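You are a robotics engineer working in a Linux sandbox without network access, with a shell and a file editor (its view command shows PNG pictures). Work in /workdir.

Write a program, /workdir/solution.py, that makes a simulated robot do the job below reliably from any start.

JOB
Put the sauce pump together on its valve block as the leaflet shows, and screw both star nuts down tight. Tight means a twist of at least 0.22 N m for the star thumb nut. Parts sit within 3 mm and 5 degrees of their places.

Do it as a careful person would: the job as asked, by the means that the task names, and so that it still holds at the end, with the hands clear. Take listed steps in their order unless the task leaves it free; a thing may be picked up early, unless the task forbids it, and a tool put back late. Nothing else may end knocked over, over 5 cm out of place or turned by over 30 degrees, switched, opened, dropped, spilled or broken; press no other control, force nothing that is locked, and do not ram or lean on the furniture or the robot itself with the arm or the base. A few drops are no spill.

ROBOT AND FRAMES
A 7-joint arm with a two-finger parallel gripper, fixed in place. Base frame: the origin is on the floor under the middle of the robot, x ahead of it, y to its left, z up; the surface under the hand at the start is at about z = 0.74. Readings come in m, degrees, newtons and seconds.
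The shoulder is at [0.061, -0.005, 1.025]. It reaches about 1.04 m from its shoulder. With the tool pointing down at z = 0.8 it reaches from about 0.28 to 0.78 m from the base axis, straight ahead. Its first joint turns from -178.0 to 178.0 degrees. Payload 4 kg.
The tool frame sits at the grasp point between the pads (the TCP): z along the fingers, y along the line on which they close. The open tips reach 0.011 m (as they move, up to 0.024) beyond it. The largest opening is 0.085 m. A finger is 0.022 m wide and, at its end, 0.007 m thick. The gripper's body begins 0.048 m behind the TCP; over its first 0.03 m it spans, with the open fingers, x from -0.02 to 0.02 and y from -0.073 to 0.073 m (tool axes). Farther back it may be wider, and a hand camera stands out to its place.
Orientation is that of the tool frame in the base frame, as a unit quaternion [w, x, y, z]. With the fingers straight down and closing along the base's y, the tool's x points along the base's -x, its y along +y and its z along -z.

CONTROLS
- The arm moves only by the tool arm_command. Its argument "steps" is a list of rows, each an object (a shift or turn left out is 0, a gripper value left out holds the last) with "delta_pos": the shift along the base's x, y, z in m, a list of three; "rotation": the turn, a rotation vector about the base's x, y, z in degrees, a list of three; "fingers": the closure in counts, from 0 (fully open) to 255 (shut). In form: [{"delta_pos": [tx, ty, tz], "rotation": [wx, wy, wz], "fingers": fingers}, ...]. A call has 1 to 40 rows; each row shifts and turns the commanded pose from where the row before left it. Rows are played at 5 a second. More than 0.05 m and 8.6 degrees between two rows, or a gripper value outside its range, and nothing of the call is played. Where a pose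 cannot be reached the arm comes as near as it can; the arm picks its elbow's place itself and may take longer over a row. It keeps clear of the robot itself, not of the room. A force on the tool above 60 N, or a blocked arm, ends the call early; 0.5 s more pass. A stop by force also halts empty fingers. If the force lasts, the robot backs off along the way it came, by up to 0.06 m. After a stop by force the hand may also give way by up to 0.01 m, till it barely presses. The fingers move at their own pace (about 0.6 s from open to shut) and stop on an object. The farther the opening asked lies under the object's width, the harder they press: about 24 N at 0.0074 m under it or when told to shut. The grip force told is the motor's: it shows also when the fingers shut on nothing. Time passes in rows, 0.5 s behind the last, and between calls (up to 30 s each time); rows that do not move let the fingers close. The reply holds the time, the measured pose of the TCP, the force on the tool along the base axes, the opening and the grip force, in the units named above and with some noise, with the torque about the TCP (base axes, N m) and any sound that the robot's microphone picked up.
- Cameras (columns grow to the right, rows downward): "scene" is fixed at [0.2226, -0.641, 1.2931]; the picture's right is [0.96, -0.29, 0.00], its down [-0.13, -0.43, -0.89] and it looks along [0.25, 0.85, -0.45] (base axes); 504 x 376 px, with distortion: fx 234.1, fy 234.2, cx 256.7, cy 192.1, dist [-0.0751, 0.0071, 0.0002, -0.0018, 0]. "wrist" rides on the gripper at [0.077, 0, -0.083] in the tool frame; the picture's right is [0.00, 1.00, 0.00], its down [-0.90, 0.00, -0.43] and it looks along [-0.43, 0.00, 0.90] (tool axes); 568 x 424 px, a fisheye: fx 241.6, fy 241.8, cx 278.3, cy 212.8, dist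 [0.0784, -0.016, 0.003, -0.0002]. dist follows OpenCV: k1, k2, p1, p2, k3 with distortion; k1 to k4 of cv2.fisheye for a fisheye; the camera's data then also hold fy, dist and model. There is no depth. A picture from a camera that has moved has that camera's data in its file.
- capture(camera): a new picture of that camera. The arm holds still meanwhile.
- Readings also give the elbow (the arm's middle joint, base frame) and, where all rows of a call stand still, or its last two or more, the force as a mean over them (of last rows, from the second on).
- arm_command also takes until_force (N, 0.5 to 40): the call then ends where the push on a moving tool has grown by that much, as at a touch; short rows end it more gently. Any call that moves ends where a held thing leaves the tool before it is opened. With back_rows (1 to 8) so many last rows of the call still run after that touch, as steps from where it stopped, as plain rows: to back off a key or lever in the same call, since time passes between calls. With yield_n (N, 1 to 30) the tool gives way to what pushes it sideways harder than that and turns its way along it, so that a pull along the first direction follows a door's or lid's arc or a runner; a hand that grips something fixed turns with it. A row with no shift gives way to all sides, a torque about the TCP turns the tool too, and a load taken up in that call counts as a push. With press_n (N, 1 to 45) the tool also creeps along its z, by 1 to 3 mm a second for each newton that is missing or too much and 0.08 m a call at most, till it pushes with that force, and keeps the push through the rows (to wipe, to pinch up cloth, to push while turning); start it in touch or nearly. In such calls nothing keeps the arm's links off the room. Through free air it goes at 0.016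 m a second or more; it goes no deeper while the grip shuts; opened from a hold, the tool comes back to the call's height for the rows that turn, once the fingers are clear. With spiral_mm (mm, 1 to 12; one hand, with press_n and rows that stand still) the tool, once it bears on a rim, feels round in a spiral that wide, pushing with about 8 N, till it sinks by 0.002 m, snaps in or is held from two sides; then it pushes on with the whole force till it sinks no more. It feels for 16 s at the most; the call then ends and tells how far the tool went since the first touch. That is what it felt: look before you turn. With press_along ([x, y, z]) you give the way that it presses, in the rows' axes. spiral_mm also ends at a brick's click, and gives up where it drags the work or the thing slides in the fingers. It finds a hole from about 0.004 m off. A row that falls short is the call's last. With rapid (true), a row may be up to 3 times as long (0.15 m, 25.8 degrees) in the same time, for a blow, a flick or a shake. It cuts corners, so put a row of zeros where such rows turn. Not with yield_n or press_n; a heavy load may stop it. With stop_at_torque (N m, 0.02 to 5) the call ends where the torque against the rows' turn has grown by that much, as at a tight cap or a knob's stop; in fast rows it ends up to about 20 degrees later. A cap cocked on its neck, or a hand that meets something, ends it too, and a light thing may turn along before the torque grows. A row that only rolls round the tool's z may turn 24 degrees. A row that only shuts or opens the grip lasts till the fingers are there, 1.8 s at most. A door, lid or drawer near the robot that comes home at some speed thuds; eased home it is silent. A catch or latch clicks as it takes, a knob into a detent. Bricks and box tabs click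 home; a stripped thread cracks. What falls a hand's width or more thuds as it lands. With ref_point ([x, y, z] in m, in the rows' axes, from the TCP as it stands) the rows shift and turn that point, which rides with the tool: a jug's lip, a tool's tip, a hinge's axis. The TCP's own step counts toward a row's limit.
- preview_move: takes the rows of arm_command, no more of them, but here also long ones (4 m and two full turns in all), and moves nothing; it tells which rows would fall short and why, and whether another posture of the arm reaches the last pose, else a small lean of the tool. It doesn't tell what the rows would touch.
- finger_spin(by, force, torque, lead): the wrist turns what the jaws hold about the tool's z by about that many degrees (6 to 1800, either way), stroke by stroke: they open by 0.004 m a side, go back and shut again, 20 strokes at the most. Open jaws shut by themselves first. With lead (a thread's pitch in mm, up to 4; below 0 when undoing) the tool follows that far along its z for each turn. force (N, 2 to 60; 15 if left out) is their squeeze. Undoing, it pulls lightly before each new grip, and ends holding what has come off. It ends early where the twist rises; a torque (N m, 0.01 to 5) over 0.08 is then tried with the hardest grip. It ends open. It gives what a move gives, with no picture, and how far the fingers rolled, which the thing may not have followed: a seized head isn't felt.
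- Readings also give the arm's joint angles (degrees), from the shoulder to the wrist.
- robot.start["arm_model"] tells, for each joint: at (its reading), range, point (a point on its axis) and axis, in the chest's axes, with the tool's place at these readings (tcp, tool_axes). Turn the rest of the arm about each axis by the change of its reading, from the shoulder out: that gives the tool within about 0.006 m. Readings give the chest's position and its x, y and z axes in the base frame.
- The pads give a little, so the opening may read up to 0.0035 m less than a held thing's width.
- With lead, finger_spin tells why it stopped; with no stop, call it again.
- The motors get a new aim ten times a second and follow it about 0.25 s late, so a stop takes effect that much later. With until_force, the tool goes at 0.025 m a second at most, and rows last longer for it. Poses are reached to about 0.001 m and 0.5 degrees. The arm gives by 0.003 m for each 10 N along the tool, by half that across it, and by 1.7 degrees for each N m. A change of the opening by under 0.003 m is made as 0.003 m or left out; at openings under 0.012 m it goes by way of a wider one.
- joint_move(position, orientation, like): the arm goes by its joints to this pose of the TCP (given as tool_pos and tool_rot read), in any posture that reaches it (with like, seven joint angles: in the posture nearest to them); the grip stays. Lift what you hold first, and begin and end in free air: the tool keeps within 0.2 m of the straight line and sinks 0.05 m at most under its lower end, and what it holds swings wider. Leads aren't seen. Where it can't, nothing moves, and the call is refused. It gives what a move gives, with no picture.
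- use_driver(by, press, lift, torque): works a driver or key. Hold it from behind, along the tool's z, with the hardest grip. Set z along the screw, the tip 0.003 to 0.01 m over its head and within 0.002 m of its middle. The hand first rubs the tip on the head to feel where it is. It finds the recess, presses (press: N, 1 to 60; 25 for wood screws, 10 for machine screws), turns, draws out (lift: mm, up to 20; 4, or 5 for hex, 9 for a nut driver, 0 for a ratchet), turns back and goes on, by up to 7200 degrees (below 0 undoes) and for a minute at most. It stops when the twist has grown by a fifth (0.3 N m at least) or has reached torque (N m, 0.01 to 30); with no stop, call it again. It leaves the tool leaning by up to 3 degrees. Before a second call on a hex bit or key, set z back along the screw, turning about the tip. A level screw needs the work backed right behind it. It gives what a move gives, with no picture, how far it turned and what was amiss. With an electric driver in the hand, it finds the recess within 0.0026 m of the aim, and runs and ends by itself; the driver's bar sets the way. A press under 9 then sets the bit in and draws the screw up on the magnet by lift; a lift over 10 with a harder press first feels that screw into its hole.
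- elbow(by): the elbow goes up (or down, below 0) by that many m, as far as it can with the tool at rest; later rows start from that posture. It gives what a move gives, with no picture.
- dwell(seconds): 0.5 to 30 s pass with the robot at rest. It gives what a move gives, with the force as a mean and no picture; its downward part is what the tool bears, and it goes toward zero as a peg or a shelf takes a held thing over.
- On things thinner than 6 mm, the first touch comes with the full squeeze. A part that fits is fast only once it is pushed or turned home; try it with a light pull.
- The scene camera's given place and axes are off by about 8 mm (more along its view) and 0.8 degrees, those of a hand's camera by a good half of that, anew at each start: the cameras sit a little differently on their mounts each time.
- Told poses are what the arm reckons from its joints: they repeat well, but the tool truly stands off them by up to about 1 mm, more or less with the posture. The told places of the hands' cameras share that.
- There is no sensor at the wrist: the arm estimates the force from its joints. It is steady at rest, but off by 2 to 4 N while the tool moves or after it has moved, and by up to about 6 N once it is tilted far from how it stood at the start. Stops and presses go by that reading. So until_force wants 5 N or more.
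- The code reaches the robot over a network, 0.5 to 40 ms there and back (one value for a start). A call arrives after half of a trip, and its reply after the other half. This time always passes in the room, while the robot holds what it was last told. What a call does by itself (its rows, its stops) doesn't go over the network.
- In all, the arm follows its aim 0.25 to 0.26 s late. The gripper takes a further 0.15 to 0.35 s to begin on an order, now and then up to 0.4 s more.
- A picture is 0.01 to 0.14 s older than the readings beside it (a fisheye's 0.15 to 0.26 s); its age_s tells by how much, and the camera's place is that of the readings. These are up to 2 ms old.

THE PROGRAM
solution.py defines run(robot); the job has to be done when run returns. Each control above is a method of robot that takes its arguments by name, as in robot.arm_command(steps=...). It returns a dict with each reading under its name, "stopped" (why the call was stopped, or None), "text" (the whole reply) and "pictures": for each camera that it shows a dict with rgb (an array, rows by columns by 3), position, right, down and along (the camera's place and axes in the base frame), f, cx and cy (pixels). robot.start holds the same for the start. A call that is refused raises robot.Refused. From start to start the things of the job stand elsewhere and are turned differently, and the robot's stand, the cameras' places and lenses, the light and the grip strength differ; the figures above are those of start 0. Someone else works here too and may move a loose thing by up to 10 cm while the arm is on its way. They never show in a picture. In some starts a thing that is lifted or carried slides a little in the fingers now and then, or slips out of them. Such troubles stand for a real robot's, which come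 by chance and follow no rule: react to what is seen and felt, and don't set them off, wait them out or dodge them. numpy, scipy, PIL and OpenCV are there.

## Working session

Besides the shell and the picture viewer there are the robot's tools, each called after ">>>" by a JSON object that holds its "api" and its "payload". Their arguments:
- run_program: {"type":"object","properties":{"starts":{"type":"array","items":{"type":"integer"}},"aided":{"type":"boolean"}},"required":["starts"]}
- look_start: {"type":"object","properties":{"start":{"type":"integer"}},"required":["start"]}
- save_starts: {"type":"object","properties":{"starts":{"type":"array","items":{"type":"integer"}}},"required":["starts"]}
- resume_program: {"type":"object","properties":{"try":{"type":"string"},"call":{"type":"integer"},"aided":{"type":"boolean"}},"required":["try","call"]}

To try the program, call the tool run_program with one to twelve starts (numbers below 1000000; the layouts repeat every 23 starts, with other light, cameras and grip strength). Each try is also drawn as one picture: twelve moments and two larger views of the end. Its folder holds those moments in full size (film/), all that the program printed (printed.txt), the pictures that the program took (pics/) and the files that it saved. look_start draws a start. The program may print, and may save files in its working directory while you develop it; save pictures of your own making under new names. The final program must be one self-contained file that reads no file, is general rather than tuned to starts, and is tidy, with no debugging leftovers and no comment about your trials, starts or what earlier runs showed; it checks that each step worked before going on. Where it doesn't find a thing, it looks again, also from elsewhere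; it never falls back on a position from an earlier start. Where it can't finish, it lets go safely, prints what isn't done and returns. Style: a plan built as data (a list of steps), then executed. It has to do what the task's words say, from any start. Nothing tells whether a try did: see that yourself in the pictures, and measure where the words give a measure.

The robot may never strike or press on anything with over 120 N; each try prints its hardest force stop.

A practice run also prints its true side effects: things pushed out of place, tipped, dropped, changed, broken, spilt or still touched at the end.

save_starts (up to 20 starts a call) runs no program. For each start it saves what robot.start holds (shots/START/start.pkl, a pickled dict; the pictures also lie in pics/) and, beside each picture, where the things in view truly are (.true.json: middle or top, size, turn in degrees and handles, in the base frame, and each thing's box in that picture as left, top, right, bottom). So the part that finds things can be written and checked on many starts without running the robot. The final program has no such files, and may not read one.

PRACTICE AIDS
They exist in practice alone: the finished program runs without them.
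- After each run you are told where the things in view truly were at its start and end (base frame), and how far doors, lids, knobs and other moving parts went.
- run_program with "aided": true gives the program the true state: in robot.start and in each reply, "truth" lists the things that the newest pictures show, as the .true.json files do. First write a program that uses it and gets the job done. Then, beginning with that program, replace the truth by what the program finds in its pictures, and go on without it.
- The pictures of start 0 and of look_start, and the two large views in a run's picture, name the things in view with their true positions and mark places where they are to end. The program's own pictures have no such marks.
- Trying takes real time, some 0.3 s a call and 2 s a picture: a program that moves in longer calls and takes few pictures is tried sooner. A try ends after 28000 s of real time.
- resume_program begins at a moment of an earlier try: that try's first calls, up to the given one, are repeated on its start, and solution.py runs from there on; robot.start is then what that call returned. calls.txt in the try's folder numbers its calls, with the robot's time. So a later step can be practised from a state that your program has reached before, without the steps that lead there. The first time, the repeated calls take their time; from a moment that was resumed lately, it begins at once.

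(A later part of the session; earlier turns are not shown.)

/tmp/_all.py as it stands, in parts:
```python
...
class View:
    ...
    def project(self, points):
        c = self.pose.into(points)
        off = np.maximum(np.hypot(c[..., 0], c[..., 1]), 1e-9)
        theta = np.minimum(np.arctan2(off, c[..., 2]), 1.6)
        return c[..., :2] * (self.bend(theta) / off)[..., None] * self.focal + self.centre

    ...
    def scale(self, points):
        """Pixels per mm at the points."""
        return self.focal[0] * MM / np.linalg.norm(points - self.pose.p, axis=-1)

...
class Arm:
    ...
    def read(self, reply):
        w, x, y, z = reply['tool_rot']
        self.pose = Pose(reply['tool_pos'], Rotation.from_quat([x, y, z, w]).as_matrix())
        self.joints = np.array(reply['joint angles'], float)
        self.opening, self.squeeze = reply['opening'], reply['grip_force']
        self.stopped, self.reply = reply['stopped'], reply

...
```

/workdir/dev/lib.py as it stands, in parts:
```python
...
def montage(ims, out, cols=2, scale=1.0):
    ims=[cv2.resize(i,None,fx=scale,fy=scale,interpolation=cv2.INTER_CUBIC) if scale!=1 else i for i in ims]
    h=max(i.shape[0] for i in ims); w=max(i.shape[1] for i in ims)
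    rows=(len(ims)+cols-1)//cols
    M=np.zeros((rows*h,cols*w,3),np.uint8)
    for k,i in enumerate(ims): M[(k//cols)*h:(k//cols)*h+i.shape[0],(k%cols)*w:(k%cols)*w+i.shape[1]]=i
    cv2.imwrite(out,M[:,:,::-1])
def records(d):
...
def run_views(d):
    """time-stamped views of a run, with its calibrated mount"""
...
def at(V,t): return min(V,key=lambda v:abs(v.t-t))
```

```bash
cd /workdir && echo "--29"; sed -n '/ grasp yoke/,/seat yoke/p' runs/014_start29/log.txt | cut -c1-140 | head -12; sed -n '/^1[01][0-9][0-9]\.\|^tight/p' runs/014_start29/log.txt | cut -c1-150; echo "--30"; grep -E "grasp|aside|seat" runs/014_start30/log.txt | awk '$1>215' | cut -c1-110 | awk 'NR%1==0' | grep -B1 -E "aside"; sed -n '/^ 9[0-9][0-9]\.\|^1[01][0-9][0-9]\.\|^tight/p' runs/014_start30/log.txt | cut -c1-150
```

```text
--29
 493.6 grasp yoke bar [ 550.6 -266.3  764. ] tilt 4 cost 2.3 slant 4 grip 1 open 64
 497.7    watch yoke bar True 0.94 (0.89) 0.2 -0.2 -0.5/0.0 -0.7 -0.1 | TRUE 0.2 -0.5 -0.5 tilt 4 (4)
 497.7 grasp yoke bar [ 550.8 -266.5  763.5] tilt 4 cost 2.0 slant 4 grip 1 open 64
 499.5    watch yoke bar True 0.95 (0.89) -0.0 0.0 -0.9/0.3 -0.8 -0.0 | TRUE 0.3 -0.5 0.4 tilt 4 (3)
 504.6    closed 46.0 21.7 off -0.1 0.1 -0.9/-0.2 -0.0 -0.2 |
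 504.6    taken 0.96 -0.2 0.2 -1.0/-1.9 0.2 -0.0 | TRUE -0.1 -0.5 -0.3 tilt 4 (4)
 506.4    hold 0.93 0.0 -0.0 -0.1/0.0 0.1 -0.0 | 0.93 0.0 -0.0 -0.1/0.0 0.1 -0.0 | A TRUE 0.6 -0.2 -0.1 tilt 4 (4)
 506.4 aside yoke bar [522. 122. 747.] tilt 0 drop 1.6
 510.9    hold 0.96 -0.0 0.1 0.2/0.3 0.1 -0.1 | 0.96 -0.1 0.1 0.2/0.3 0.1 -0.1 | A TRUE 0.8 -0.2 -0.1 tilt 0 (0)
 513.9    stop lag 2.6 stopped in row 5: the force on the tool changed by as much as was asked; the commanded pose now lies on the row's lin
 513.9    down 0.1 -0.6 0.1/0.2 0.1 -0.2 |
 516.3 grasp yoke bar [522. 122. 747.] tilt 0 cost 1.7 slant 0 grip 1 open 64
1019.4    spin 110.0 the twist at the wrist rose to the torque asked for [-0.1 -0.1  0.3] 7.4 open 48
1020.7    sighting 0.72 285 0.0 -0.2 0.1/0.1 -0.1 2.6 | TRUE 0.1 -0.2 -0.3 tilt 0 (0)
1054.1    spin 121.0 the twist at the wrist rose to the torque asked for [ 0.6 -0.1 -0. ] -9.0 open 46
1055.4    sighting 0.71 286 -0.3 -0.1 0.9/0.0 -0.1 6.4 | TRUE 0.1 -0.2 0.0 tilt 0 (0)
1109.0    spin 251.0 the grip shut on nothing [-15.4 -27.   -0.7] -91.6 open 0
1110.2    stop lag 0.7 stopped in row 3: the force on the tool changed by as much as was asked; the commanded pose now lies on the row's line, as far 
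1112.2    spin 0.0 the jaws are shut, and hold nothing [-14.  -24.   -0.5] -91.9 open 0
1113.3    stop lag 0.8 stopped in row 3: the force on the tool changed by as much as was asked; the commanded pose now lies on the row's line, as far 
1115.3    spin 0.0 the jaws are shut, and hold nothing [-14.1 -24.1  -0.3] -91.4 open 0
1116.3    stop lag 0.5 stopped in row 2: the force on the tool changed by as much as was asked; the commanded pose now lies on the row's line, as far 
1118.3    spin 0.0 the jaws are shut, and hold nothing [-14.1 -24.   -0.2] -91.5 open 0
1119.4    stop lag 1.0 stopped in row 2: the force on the tool changed by as much as was asked; the commanded pose now lies on the row's line, as far 
1121.4    spin 0.0 the jaws are shut, and hold nothing [-14.1 -24.   -0. ] -91.8 open 0
1122.4    stop lag 1.1 stopped in row 2: the force on the tool changed by as much as was asked; the commanded pose now lies on the row's line, as far 
1124.5    spin 0.0 the jaws are shut, and hold nothing [-14.1 -24.   -0. ] -91.8 open 0
1125.5    stop lag 0.8 stopped in row 2: the force on the tool changed by as much as was asked; the commanded pose now lies on the row's line, as far 
1127.5    spin 0.0 the jaws are shut, and hold nothing [-13.6 -24.3  -0.3] -91.5 open 0
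1128.6    stop lag 0.7 stopped in row 3: the force on the tool changed by as much as was asked; the commanded pose now lies on the row's line, as far 
1130.6    spin 0.0 the jaws are shut, and hold nothing [-13.7 -24.2  -0.2] -91.7 open 0
1131.7    stop lag 0.6 stopped in row 3: the force on the tool changed by as much as was asked; the commanded pose now lies on the row's line, as far 
1133.8    spin 0.0 the jaws are shut, and hold nothing [-13.9 -24.1  -0. ] -91.7 open 0
1134.8    stop lag 1.3 stopped in row 2: the force on the tool changed by as much as was asked; the commanded pose now lies on the row's line, as far 
1136.8    spin 0.0 the jaws are shut, and hold nothing [-13.9 -24.1  -1. ] -91.8 open 0
1137.9    stop lag 0.9 stopped in row 3: the force on the tool changed by as much as was asked; the commanded pose now lies on the row's line, as far 
1140.0    spin 0.0 the jaws are shut, and hold nothing [-13.9 -24.1  -0.6] -92.1 open 0
1141.0    stop lag 1.1 stopped in row 2: the force on the tool changed by as much as was asked; the commanded pose now lies on the row's line, as far 
1143.0    spin 0.0 the jaws are shut, and hold nothing [-13.9 -24.   -0.2] -91.8 open 0
1144.1    stop lag 0.7 stopped in row 3: the force on the tool changed by as much as was asked; the commanded pose now lies on the row's line, as far 
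1146.1    spin 0.0 the jaws are shut, and hold nothing [-13.8 -24.   -0.1] -91.8 open 0
1147.1    stop lag 1.1 stopped in row 2: the force on the tool changed by as much as was asked; the commanded pose now lies on the row's line, as far 
1149.1    spin 0.0 the jaws are shut, and hold nothing [-13.8 -24.2  -0.3] -91.4 open 0
1150.5    sighting 0.67 141 -0.4 0.1 0.9/-0.0 -0.0 1.4 | TRUE 0.1 -0.2 0.0 tilt 0 (0)
tighten the nut at 108 mm: the nut did not get tight
1168.0 round [631.1 204.1 946.4]  lacking 0
1187.3    spin 42.0 the twist at the wrist rose to the torque asked for [-0.2  0.1  0.4] -48.5 open 48
1188.6    sighting 0.70 290 -0.3 -0.0 0.9/-0.0 -0.1 2.8 | TRUE 0.1 -0.2 0.0 tilt 0 (0)
--30
 238.9 grasp pump cylinder [ 440.5 -657.   759.4] tilt 90 cost 17.1 slant 32 grip 0 open 66
 252.1 aside pump cylinder [-278. -496.  760.] tilt 90 drop 0.0
--
 304.9 grasp pump cylinder [ 575.8 -266.5  759.1] tilt 90 cost 16.2 slant 32 grip 0 open 58
 323.4 aside pump cylinder [ 326. -384.  775.] tilt 0 drop 0.0
--
 363.5 grasp pump cylinder [-278.6 -495.5  759.1] tilt 89 cost 16.2 slant 32 grip 0 open 58
 380.0 aside pump cylinder [-278. -496.  775.] tilt 0 drop 0.0
--
 469.0 grasp piston [-179.9 -655.   784.5] tilt 0 cost 0.5 slant 8 grip 0 open 28
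 477.0 aside piston [ 218.  -608.   784.5] tilt 0 drop 0.0
--
 512.8 grasp yoke bar [ 146.5 -346.4  751.3] tilt 2 cost 3.6 slant 2 grip 1 open 64
 521.5 aside yoke bar [-278. -496.  747.] tilt 0 drop 1.2
--
 636.5 grasp star thumb nut [ 130.5 -432.1  750. ] tilt 0 cost 17.5 slant 32 grip 0 open 52
 646.7 aside star thumb nut [ 218. -372.  750.] tilt 0 drop 0.0
 921.7    spin 246.0 None [ 0.7  0.4 -0.3] -63.0 open 44
 923.0    sighting 0.77 283 0.2 0.2 1.1/-0.0 -0.0 25.0 | TRUE 0.8 0.7 0.3 tilt 0 (0)
 966.6    spin 390.0 the twist at the wrist rose to the torque asked for [ 0.5  0.2 -0.6] -50.2 open 44
 967.9    sighting 0.75 279 0.1 0.2 0.2/-0.0 -0.0 41.2 | TRUE 0.8 0.7 0.0 tilt 0 (0)
1003.0    spin 181.0 the twist at the wrist rose to the torque asked for [0.3 0.1 1.5] -47.7 open 50
1004.3    sighting 0.70 286 0.2 0.2 1.8/-0.0 0.0 26.5 | TRUE 0.8 1.0 -0.1 tilt 0 (0)
1020.7    spin 11.0 the twist at the wrist rose to the torque asked for [-0.6 -0.1 -0.1] -50.1 open 48
1022.0    sighting 0.75 283 0.2 0.2 0.6/0.0 -0.0 41.1 | TRUE 0.8 0.7 0.0 tilt 0 (0)
1054.0    spin 130.0 the twist at the wrist rose to the torque asked for [0.4 0.1 0.2] -7.7 open 44
1055.3    sighting 0.66 281 0.2 0.3 -0.3/-0.0 0.0 11.4 | TRUE 0.8 1.0 -1.5 tilt 0 (0)
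1069.2    spin 1.0 the twist at the wrist rose to the torque asked for [ 0.3 -0.7  0.1] -9.6 open 44
1070.5    sighting 0.69 276 0.3 0.3 -1.2/-0.0 0.0 9.3 | TRUE 0.8 1.0 -1.5 tilt 0 (0)
1085.0    spin 1.0 the twist at the wrist rose to the torque asked for [ 0.2 -0.6 -0.7] -9.7 open 44
1086.3    sighting 0.69 283 0.1 0.2 -0.1/-0.0 0.0 8.7 | TRUE 0.8 1.0 -1.4 tilt 0 (0)
tighten the nut at 108 mm: the nut did not go down its stud
1100.7 round [ 327.2 -496.7  945.7]  lacking 0
1117.3    spin 41.0 the twist at the wrist rose to the torque asked for [1.  0.4 0.7] -71.9 open 50
1118.6    sighting 0.77 284 0.2 0.2 -0.1/-0.0 0.0 0.1 | TRUE 0.8 1.0 -1.3 tilt 0 (0)
1132.3    spin 0.0 the twist at the wrist rose to the torque asked for [-0.3 -0.  -0.4] -71.1 open 44
1133.6    sighting 0.76 281 0.2 0.2 -0.0/-0.0 0.0 0.4 | TRUE 0.8 1.0 -1.3 tilt 0 (0)
```

```bash
cd /workdir && for s in 27 28 29 31 45; do echo "-- $s"; grep -E "spin|sighting" runs/014_start$s/log.txt | grep -v "jaws are shut" | awk '/spin/{f=1} f' | tail -14 | sed -E 's/the twist at the wrist rose to the torque asked for/TIGHT/; s/ +/ /g' | awk '/spin/{printf "%s", $0; next} /sighting/{split($0,a,"/"); split(a[1],b," "); split(a[2],c," "); printf "  -> sc %s dz %s ang %s | %s\n", b[3], b[7], c[3], substr($0,index($0,"TRUE"),22)}' | cut -c1-220; done; python3 - <<'E'
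exec(open('/workdir/dev/lib.py').read())
R=records('runs/014_start29')
for n,kw,rep in R:
    if n=='finger_spin' and 900<rep['time_s']<1112 or n=='finger_spin' and rep['time_s']>1170: print(rep['time_s'],rep['fingers rolled'],rep['strokes'],rep['wrist_torque'],rep['ft_force'],rep['tool_pos'])
    if n=='capture': T=rep.get('truth')
print([t for t in T if 'nut' in t['name']][0])
E
```

```text
-- 27
  -> sc 0.75 dz 1.0 ang 15.6 | TRUE 0.2 0.2 0.3 tilt 
 833.7 spin 860.0 None [ 0.7 -0.3 -0.2] -175.4 open 48 864.5 spin 229.0 None [-0.2 0.7 0.4] -59.0 open 46  -> sc 0.77 dz 1.0 ang 38.4 | TRUE 0.1 0.2 0.3 tilt 
 910.5 spin 400.0 TIGHT [ 0.1 -0.3 0.3] -56.7 open 44  -> sc 0.76 dz 0.2 ang 41.4 | TRUE 0.1 0.2 0.0 tilt 
 948.3 spin 168.0 it turns too hard, or the strokes slip, at about 0.21 N m [ 0.7 -0.6 0.9] -81.3 open 50 976.8 spin 91.0 TIGHT [-0. -0.1 -0.1] -11.8 open 44  -> sc 0.71 dz 0.5 ang 42.5 | TRUE 0.2 0.2 0.0 tilt 
 996.0 spin 2.0 TIGHT [-0.2 0.3 -1.4] -56.9 open 46  -> sc 0.74 dz -0.0 ang 41.7 | TRUE 0.1 0.2 0.0 tilt 
1014.5 spin 11.0 TIGHT [-0. 0.1 0.8] -72.5 open 48  -> sc 0.74 dz 0.4 ang 34.1 | TRUE 0.2 0.2 0.0 tilt 
real 963 cpu 101 {'capture': 108, 'arm_command': 305, 'finger_spin': 397} t0 1798163957
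-- 28
  -> sc 0.71 dz 0.9 ang 20.7 | TRUE 0.3 0.1 0.3 tilt 
1294.2 spin 850.0 None [ 0.3 -0.1 -0.4] -164.8 open 441325.0 spin 267.0 None [0.4 0.3 0.8] -85.0 open 44  -> sc 0.73 dz 0.9 ang 18.3 | TRUE 0.2 0.1 0.3 tilt 
1370.2 spin 371.0 TIGHT [0. 0.5 0.5] -61.8 open 44  -> sc 0.77 dz 0.4 ang 44.9 | TRUE 0.2 0.1 0.0 tilt 
1408.2 spin 213.0 it turns too hard, or the strokes slip, at about 0.26 N m [ 0.4 -0.8 1. ] -77.4 open 501426.2 spin 47.0 TIGHT [-0.2 0.3 -0.3] -78.8 open 44  -> sc 0.75 dz 0.6 ang 21.6 | TRUE 0.3 0.1 0.0 tilt 
1444.9 spin 11.0 TIGHT [ 0.2 -0.7 1.1] -61.6 open 48  -> sc 0.77 dz 1.0 ang 45.2 | TRUE 0.2 0.1 0.0 tilt 
1465.6 spin 31.0 TIGHT [0. 0.1 1.2] -31.9 open 50  -> sc 0.72 dz 0.6 ang 14.7 | TRUE 0.3 0.1 0.0 tilt 
real 1282 cpu 123 {'capture': 212, 'arm_command': 499, 'finger_spin': 415} t0 1798163932
-- 29
 914.6 spin 840.0 None [-0.3 0.1 -0.6] -160.3 open 44 946.0 spin 262.0 None [-0. -0.3 0.2] -72.7 open 44  -> sc 0.76 dz 1.1 ang 54.5 | TRUE 0.1 -0.2 0.3 tilt
 985.7 spin 121.0 TIGHT [-0.5 -1.2 -0.6] 59.8 open 44  -> sc 0.74 dz 1.5 ang 23.6 | TRUE 0.1 -0.2 0.7 tilt
1019.4 spin 110.0 TIGHT [-0.1 -0.1 0.3] 7.4 open 48  -> sc 0.72 dz 0.1 ang 2.6 | TRUE 0.1 -0.2 -0.3 til
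1054.1 spin 121.0 TIGHT [ 0.6 -0.1 -0. ] -9.0 open 46  -> sc 0.71 dz 0.9 ang 6.4 | TRUE 0.1 -0.2 0.0 tilt
1109.0 spin 251.0 the grip shut on nothing [-15.4 -27. -0.7] -91.6 open 0  -> sc 0.67 dz 0.9 ang 1.4 | TRUE 0.1 -0.2 0.0 tilt
1187.3 spin 42.0 TIGHT [-0.2 0.1 0.4] -48.5 open 48  -> sc 0.70 dz 0.9 ang 2.8 | TRUE 0.1 -0.2 0.0 tilt
real 1152 cpu 96 {'capture': 115, 'arm_command': 361, 'finger_spin': 531} t0 1798163957
-- 31
  -> sc 0.76 dz 0.9 ang 48.5 | TRUE 0.0 0.2 0.3 tilt 
 926.4 spin 870.0 None [0.4 0. 1.6] -175.3 open 46 956.9 spin 272.0 None [ 0.3 0.6 -0.6] -103.8 open 44  -> sc 0.71 dz 0.8 ang 49.8 | TRUE 0.1 0.2 0.3 tilt 
1001.2 spin 350.0 TIGHT [ 0.1 -0.2 -0.7] -56.4 open 44  -> sc 0.75 dz 0.3 ang 46.4 | TRUE 0.1 0.2 0.0 tilt 
1040.4 spin 169.0 it turns too hard, or the strokes slip, at about 0.24 N m [0.1 0. 1.3] -63.6 open 481058.4 spin 47.0 TIGHT [0. 0.2 0.2] -68.0 open 44  -> sc 0.68 dz 0.7 ang 45.9 | TRUE 0.0 0.2 0.0 tilt 
1076.4 spin 1.0 TIGHT [-0.1 0.6 0.3] -57.4 open 46  -> sc 0.74 dz 0.4 ang 46.5 | TRUE 0.1 0.2 0.0 tilt 
1094.6 spin 12.0 TIGHT [ 0.2 -0.2 0.4] -75.8 open 48  -> sc 0.73 dz 1.0 ang 36.2 | TRUE 0.0 0.2 0.0 tilt 
real 1006 cpu 89 {'capture': 129, 'arm_command': 339, 'finger_spin': 405} t0 1798163956
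-- 45
 701.8 spin 184.0 None [-0.3 -0.1 0.1] 2.6 open 44  -> sc 0.74 dz 1.2 ang 11.0 | TRUE 0.2 -0.6 0.3 tilt
 771.9 spin 850.0 None [ 0.1 -0.2 1.3] -169.2 open 50 803.0 spin 243.0 None [-0.5 0.1 -0.2] -66.2 open 50  -> sc 0.67 dz 0.9 ang 46.6 | TRUE 0.0 -0.6 0.3 tilt
 850.2 spin 390.0 TIGHT [-0.2 -0.2 -0.4] -65.1 open 50  -> sc 0.68 dz 0.1 ang 50.6 | TRUE 0.0 -0.6 0.0 tilt
 917.6 spin 194.0 TIGHT [-0.2 -0.1 -0.9] 137.2 open 44  -> sc 0.68 dz 0.5 ang 50.7 | TRUE 0.2 -0.6 -0.0 til
 941.0 spin 1.0 TIGHT [-0.4 -0. 0.4] -53.4 open 49  -> sc 0.64 dz -0.2 ang 51.9 | TRUE 0.0 -0.6 0.0 tilt
 962.1 spin 37.0 TIGHT [ 0. -0.1 -1.2] -41.5 open 48  -> sc 0.72 dz 0.3 ang 21.7 | TRUE 0.2 -0.6 0.0 tilt
real 912 cpu 72 {'capture': 101, 'arm_command': 276, 'finger_spin': 429} t0 1798163932
914.6 840.0 6 [-0.33, -0.06, 0.05] [-0.4, 1.8, -0.6] [0.6446, 0.0123, 0.9124]
946.0 262.0 3 [-0.06, 0.29, 0.13] [2.0, 0.9, 1.5] [0.6449, 0.0119, 0.9123]
985.7 121.0 4 [-0.26, 0.15, 0.04] [0.3, 0.2, -0.3] [0.6444, 0.011, 0.9111]
1019.4 110.0 4 [0.01, -0.18, 0.05] [-0.7, 0.0, 0.6] [0.6448, 0.2281, 0.912]
1054.1 121.0 4 [-0.28, -0.03, 0.0] [-0.1, 0.8, 0.9] [0.6455, 0.0121, 0.9114]
1109.0 251.0 3 [-0.34, 0.04, 0.14] [0.4, 1.7, 0.6] [0.6295, 0.2012, 0.9107]
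1187.3 42.0 2 [-0.4, 0.06, -0.08] [0.0, 2.1, -0.2] [0.6447, 0.2283, 0.9118]
{'name': 'star thumb nut', 'centre': [0.645, 0.228, 0.892], 'size': [0.034, 0.029, 0.02], 'yaw': 93.0, 'tilt': 0, 'foot_top_z': [0.882, 0.902]}
```

```bash
cd /workdir && python3 - <<'E'
exec(open('/workdir/dev/lib.py').read())
for s in (29,28,35):
    R=records('runs/014_start%d'%s); last={}; t=0
    print('--',s)
    for n,kw,rep in R:
        t=rep.get('time_s',t) if 'tool_rot' in rep else t
        if n=='capture' and rep.get('truth'):
            B=[x for x in rep['truth'] if x['name']=='valve block']
            for x in rep['truth']:
                if x['name'] in('seal ring','pump cylinder','yoke bar') and 0.79<x['centre'][2]<0.88 and abs(x['centre'][0]-{29:.645,28:.595,35:.545}[s])<0.008:
                    k=(x['name'],round(x['centre'][1]/0.058)); v=(x['centre'],x['tilt'],x['foot_top_z'])
                    if last.get(k)!=v and (x['tilt']%180 or x['name']!='seal ring') and x['foot_top_z'][0]<{'s':.8,'p':.803,'y':.872}[x['name'][0]]: print('%.0f'%t,x['name'],v)
                    last[k]=v
E
grep -E "left|stop" runs/014_start29/log.txt | awk '$1>240 && $1<320' | cut -c1-100; grep -E "spin" runs/014_start29/log.txt | head -8| cut -c1-100;  sed -n '/seat star/,/spin/p' runs/014_start29/log.txt | cut -c1-120
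```

```text
-- 29
182 seal ring ([0.647, 0.124, 0.803], 27, [0.792, 0.814])
188 seal ring ([0.646, 0.123, 0.802], 21, [0.792, 0.813])
280 pump cylinder ([0.645, 0.063, 0.833], 0, [0.798, 0.868])
301 pump cylinder ([0.645, 0.121, 0.833], 0, [0.798, 0.868])
325 pump cylinder ([0.645, 0.178, 0.833], 0, [0.798, 0.868])
352 pump cylinder ([0.645, 0.064, 0.833], 0, [0.798, 0.868])
494 pump cylinder ([0.646, 0.178, 0.833], 0, [0.798, 0.868])
537 yoke bar ([0.645, 0.12, 0.875], 0, [0.868, 0.882])
848 yoke bar ([0.645, 0.121, 0.876], 1, [0.867, 0.885])
947 pump cylinder ([0.645, 0.063, 0.833], 0, [0.798, 0.868])
947 yoke bar ([0.645, 0.121, 0.875], 0, [0.868, 0.883])
987 yoke bar ([0.645, 0.12, 0.875], 0, [0.868, 0.883])
1055 yoke bar ([0.645, 0.12, 0.875], 0, [0.868, 0.882])
-- 28
166 seal ring ([0.597, 0.074, 0.803], 29, [0.791, 0.816])
173 seal ring ([0.596, 0.073, 0.803], 22, [0.792, 0.813])
262 pump cylinder ([0.595, 0.013, 0.833], 0, [0.798, 0.868])
289 pump cylinder ([0.595, 0.07, 0.833], 0, [0.798, 0.868])
312 pump cylinder ([0.595, 0.128, 0.833], 0, [0.798, 0.868])
383 pump cylinder ([0.594, 0.129, 0.833], 0, [0.798, 0.868])
410 yoke bar ([0.595, 0.071, 0.875], 0, [0.868, 0.882])
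1372 yoke bar ([0.595, 0.07, 0.875], 0, [0.868, 0.883])
1428 yoke bar ([0.595, 0.07, 0.875], 0, [0.868, 0.882])
-- 35
239 seal ring ([0.542, 0.125, 0.803], 31, [0.788, 0.818])
245 seal ring ([0.543, 0.126, 0.803], 24, [0.791, 0.815])
269 pump cylinder ([0.546, 0.012, 0.833], 0, [0.798, 0.868])
291 pump cylinder ([0.545, 0.069, 0.833], 0, [0.798, 0.868])
349 pump cylinder ([0.545, 0.128, 0.833], 180, [0.798, 0.868])
374 pump cylinder ([0.545, 0.012, 0.833], 0, [0.798, 0.868])
620 pump cylinder ([0.545, 0.127, 0.833], 180, [0.798, 0.868])
643 yoke bar ([0.545, 0.07, 0.875], 0, [0.868, 0.882])
 248.9    left 0.5 0.0 -0.6/0.1 -0.1 0.3 | [0.9, -0.3, 3.9] [-0.1, 0.22, 0.21]
 276.4    left 0.1 0.4 -0.2/-0.1 -0.1 -0.3 | [0.8, 0.4, 4.0] [-0.09, 0.2, -0.01]
 298.6    stop lag 1.5 stopped in row 3: the force on the tool changed by as much as was asked; the 
 298.6    left -0.0 0.1 -0.2/-0.2 -0.1 0.0 | [-1.4, -0.6, 1.5] [-0.05, -0.21, 0.0]
 617.8    spin 720.0 None [-0.4 -0.5 -1.1] -106.4 open 48
 698.9    spin 720.0 None [-0.4  0.2 -1. ] -75.5 open 50
 765.9    spin 810.0 None [-0.1 -0.  -0.5] -158.4 open 50
 797.8    spin 279.0 None [0.  0.3 1.4] -84.3 open 51
 846.3    spin 468.0 None [-0.1 -0.3 -0.2] -19.5 open 51
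 914.6    spin 840.0 None [-0.3  0.1 -0.6] -160.3 open 44
 946.0    spin 262.0 None [-0.  -0.3  0.2] -72.7 open 44
 985.7    spin 121.0 the twist at the wrist rose to the torque asked for [-0.5 -1.2 -0.6] 59.8 open 
 548.8 seat star thumb nut cost 0.0 drop 0.0
 552.2    hold 0.63 0.1 0.1 -0.0/0.0 0.0 0.0 | 0.64 0.8 0.0 -0.8/0.0 1.1 -0.0 | A TRUE 0.7 -0.3 -0.2 tilt 1 (0)
 552.2    block 0.3 0.4 0.1/0.0 0.0 -0.0 | 0.77 479
 556.6    stop lag 3.1 stopped in row 3: the force on the tool changed by as much as was asked; the commanded pose now l
 556.6    left -0.5 0.0 0.2/0.6 0.2 -0.1 | [-0.1, -1.3, 0.9] [0.07, -0.17, -0.09]
 617.8    spin 720.0 None [-0.4 -0.5 -1.1] -106.4 open 48
 629.8 seat star thumb nut cost 0.0 drop 0.0
 633.4    hold 0.57 0.0 -0.0 0.0/-0.0 0.2 0.1 | 0.58 0.2 -0.0 -0.2/-0.0 0.9 0.1 | A TRUE 1.0 -0.4 0.5 tilt 1 (0)
 633.4    block 0.1 -0.1 0.1/0.0 0.0 0.2 | 0.67 440
 637.6    left -0.4 0.5 0.3/-0.1 -0.3 0.1 | [1.5, 1.4, 3.2] [-0.28, 0.09, 0.03]
 698.9    spin 720.0 None [-0.4  0.2 -1. ] -75.5 open 50
```

```bash
cd /workdir && sed -n '/^ 891.9/,$p' runs/014_start35/log.txt | grep -v "stop\|sighting" | cut -c1-150 | head -24; python3 - <<'E'
exec(open('/workdir/dev/lib.py').read())
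V=run_views('runs/014_start35')
for t in (85,89,93,897,900,905): 
    v=at(V,t); print(v.t,[ (x['centre'],x['tilt'],x['yaw'],x['size']) for x in v.truth if 'nut' in x['name'] and x['centre'][1]<-0.3])
c=np.array([0.574,-0.388,0.755]); ims=[]
Vs=[v for v in V if (80<v.t<94 or 880<v.t<912)][:12]
for v in Vs:
    p=v.project(c); r=int(30*v.scale(c))+2; x,y=int(p[0]),int(p[1])
    im=cv2.copyMakeBorder(v.rgb,100,100,100,100,0)[y+100-r:y+100+r,x+100-r:x+100+r]
    if im.size: im=cv2.resize(im,(300,300),interpolation=cv2.INTER_CUBIC); cv2.putText(im,'%.0f'%v.t,(4,14),0,0.5,(255,255,0),1); ims.append(im)
montage(ims,'view/a.png',5)
E
```

```text
 891.9 round [ 574.5 -386.1  754.2] nut 0.53 tilt 89 lacking 0
 891.9 grasp star thumb nut [ 574.2 -386.3  755.1] tilt 89 cost 30.7 slant 5 grip 0 open 52
 896.8    watch star thumb nut True 0.55 (0.53) 0.2 -0.1 0.3/0.3 -8.0 -1.0 | TRUE -0.4 -1.7 -0.4 tilt 90 (90)
 896.8 grasp star thumb nut [ 574.4 -386.3  755.4] tilt 90 cost 30.2 slant 2 grip 0 open 52
 900.8    watch star thumb nut True 0.64 (0.53) 0.1 0.2 -0.9/0.1 -1.3 0.2 | TRUE -0.5 -1.8 0.4 tilt 90 (90)
 907.3    closed 33.5 30.4 off 0.4 0.1 0.4/-0.1 -0.0 0.2 |
 907.3    taken 0.49 -0.2 0.2 0.4/-0.0 -0.3 -0.2 | TRUE 2.0 0.8 -0.4 tilt 90 (90)
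 909.1    hold 0.53 -0.0 -0.0 0.1/-0.1 -0.0 -0.0 | 0.57 -0.7 -0.0 1.0/0.0 0.6 -0.0 | A TRUE 1.8 0.2 0.1 tilt 90 (90)
 909.1 aside star thumb nut [ 418.  -428.   756.8] tilt 90 drop 0.0
 912.0    hold 0.53 0.0 0.0 -0.2/-0.0 -0.1 0.1 | 0.53 -0.1 0.0 -0.1/-0.0 -0.0 0.1 | A TRUE 1.4 0.1 0.2 tilt 90 (90)
 914.6    down 0.1 -0.4 -2.4/0.1 0.0 -0.1 |
 932.4 round [ 418.  -428.   756.8]  lacking 1
fit the star thumb nut at 108 mm along the block: no star thumb nut was found that the hand could take
 950.8 round [ 418.3 -428.3  851.4] nut 0.45 tilt 0 lacking 0
 950.8 grasp star thumb nut [ 418.  -430.2  750. ] tilt 0 cost 0.0 slant 0 grip 0 open 52
 953.8    watch star thumb nut True 0.53 (0.45) 0.6 0.6 0.0/0.0 0.0 -0.2 | TRUE -1.6 -0.4 5.0 tilt 90 (0)
 953.8 grasp star thumb nut [ 418.6 -429.6  750. ] tilt 0 cost 0.1 slant 0 grip 0 open 52
 955.4    watch star thumb nut True 0.43 (0.45) -0.4 -0.5 0.0/0.0 -0.0 0.6 | TRUE -1.3 0.0 5.0 tilt 90 (0)
 959.7    closed 34.6 29.7 off 0.1 -0.3 0.4/0.1 0.0 0.4 |
 959.7    taken 0.27 0.0 0.0 0.4/-0.0 -0.3 1.4 | TRUE 0.6 1.7 -5.0 tilt 91 (0)
 961.5    hold 0.27 0.0 -0.0 -0.3/-0.0 -0.1 0.0 | 0.28 -0.5 0.0 0.2/-0.0 -3.4 0.0 | A TRUE 0.7 1.7 -4.9 tilt 91 (0)
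 961.5 seat star thumb nut cost 0.0 drop 0.0
 967.1    hold 0.23 -0.0 0.0 -0.3/0.0 -0.1 -0.0 | 0.21 -0.8 0.0 0.6/-0.0 -2.3 0.0 | A TRUE 1.2 1.7 -5.1 tilt 91 (0)
 967.1    block -0.2 -0.0 0.1/0.0 0.0 -0.0 | 0.65 102
85.2 [([0.574, -0.388, 0.755], 90, 0.0, [0.034, 0.029, 0.02])]
89.2 [([0.574, -0.388, 0.755], 90, 0.0, [0.034, 0.029, 0.02])]
93.2 [([0.574, -0.388, 0.755], 90, 0.0, [0.034, 0.029, 0.02])]
896.8 [([0.574, -0.388, 0.755], 90, 0.0, [0.034, 0.029, 0.02])]
900.8 [([0.574, -0.388, 0.755], 90, 0.0, [0.034, 0.029, 0.02])]
907.3 [([0.574, -0.388, 0.755], 90, 0.0, [0.034, 0.029, 0.02])]
```

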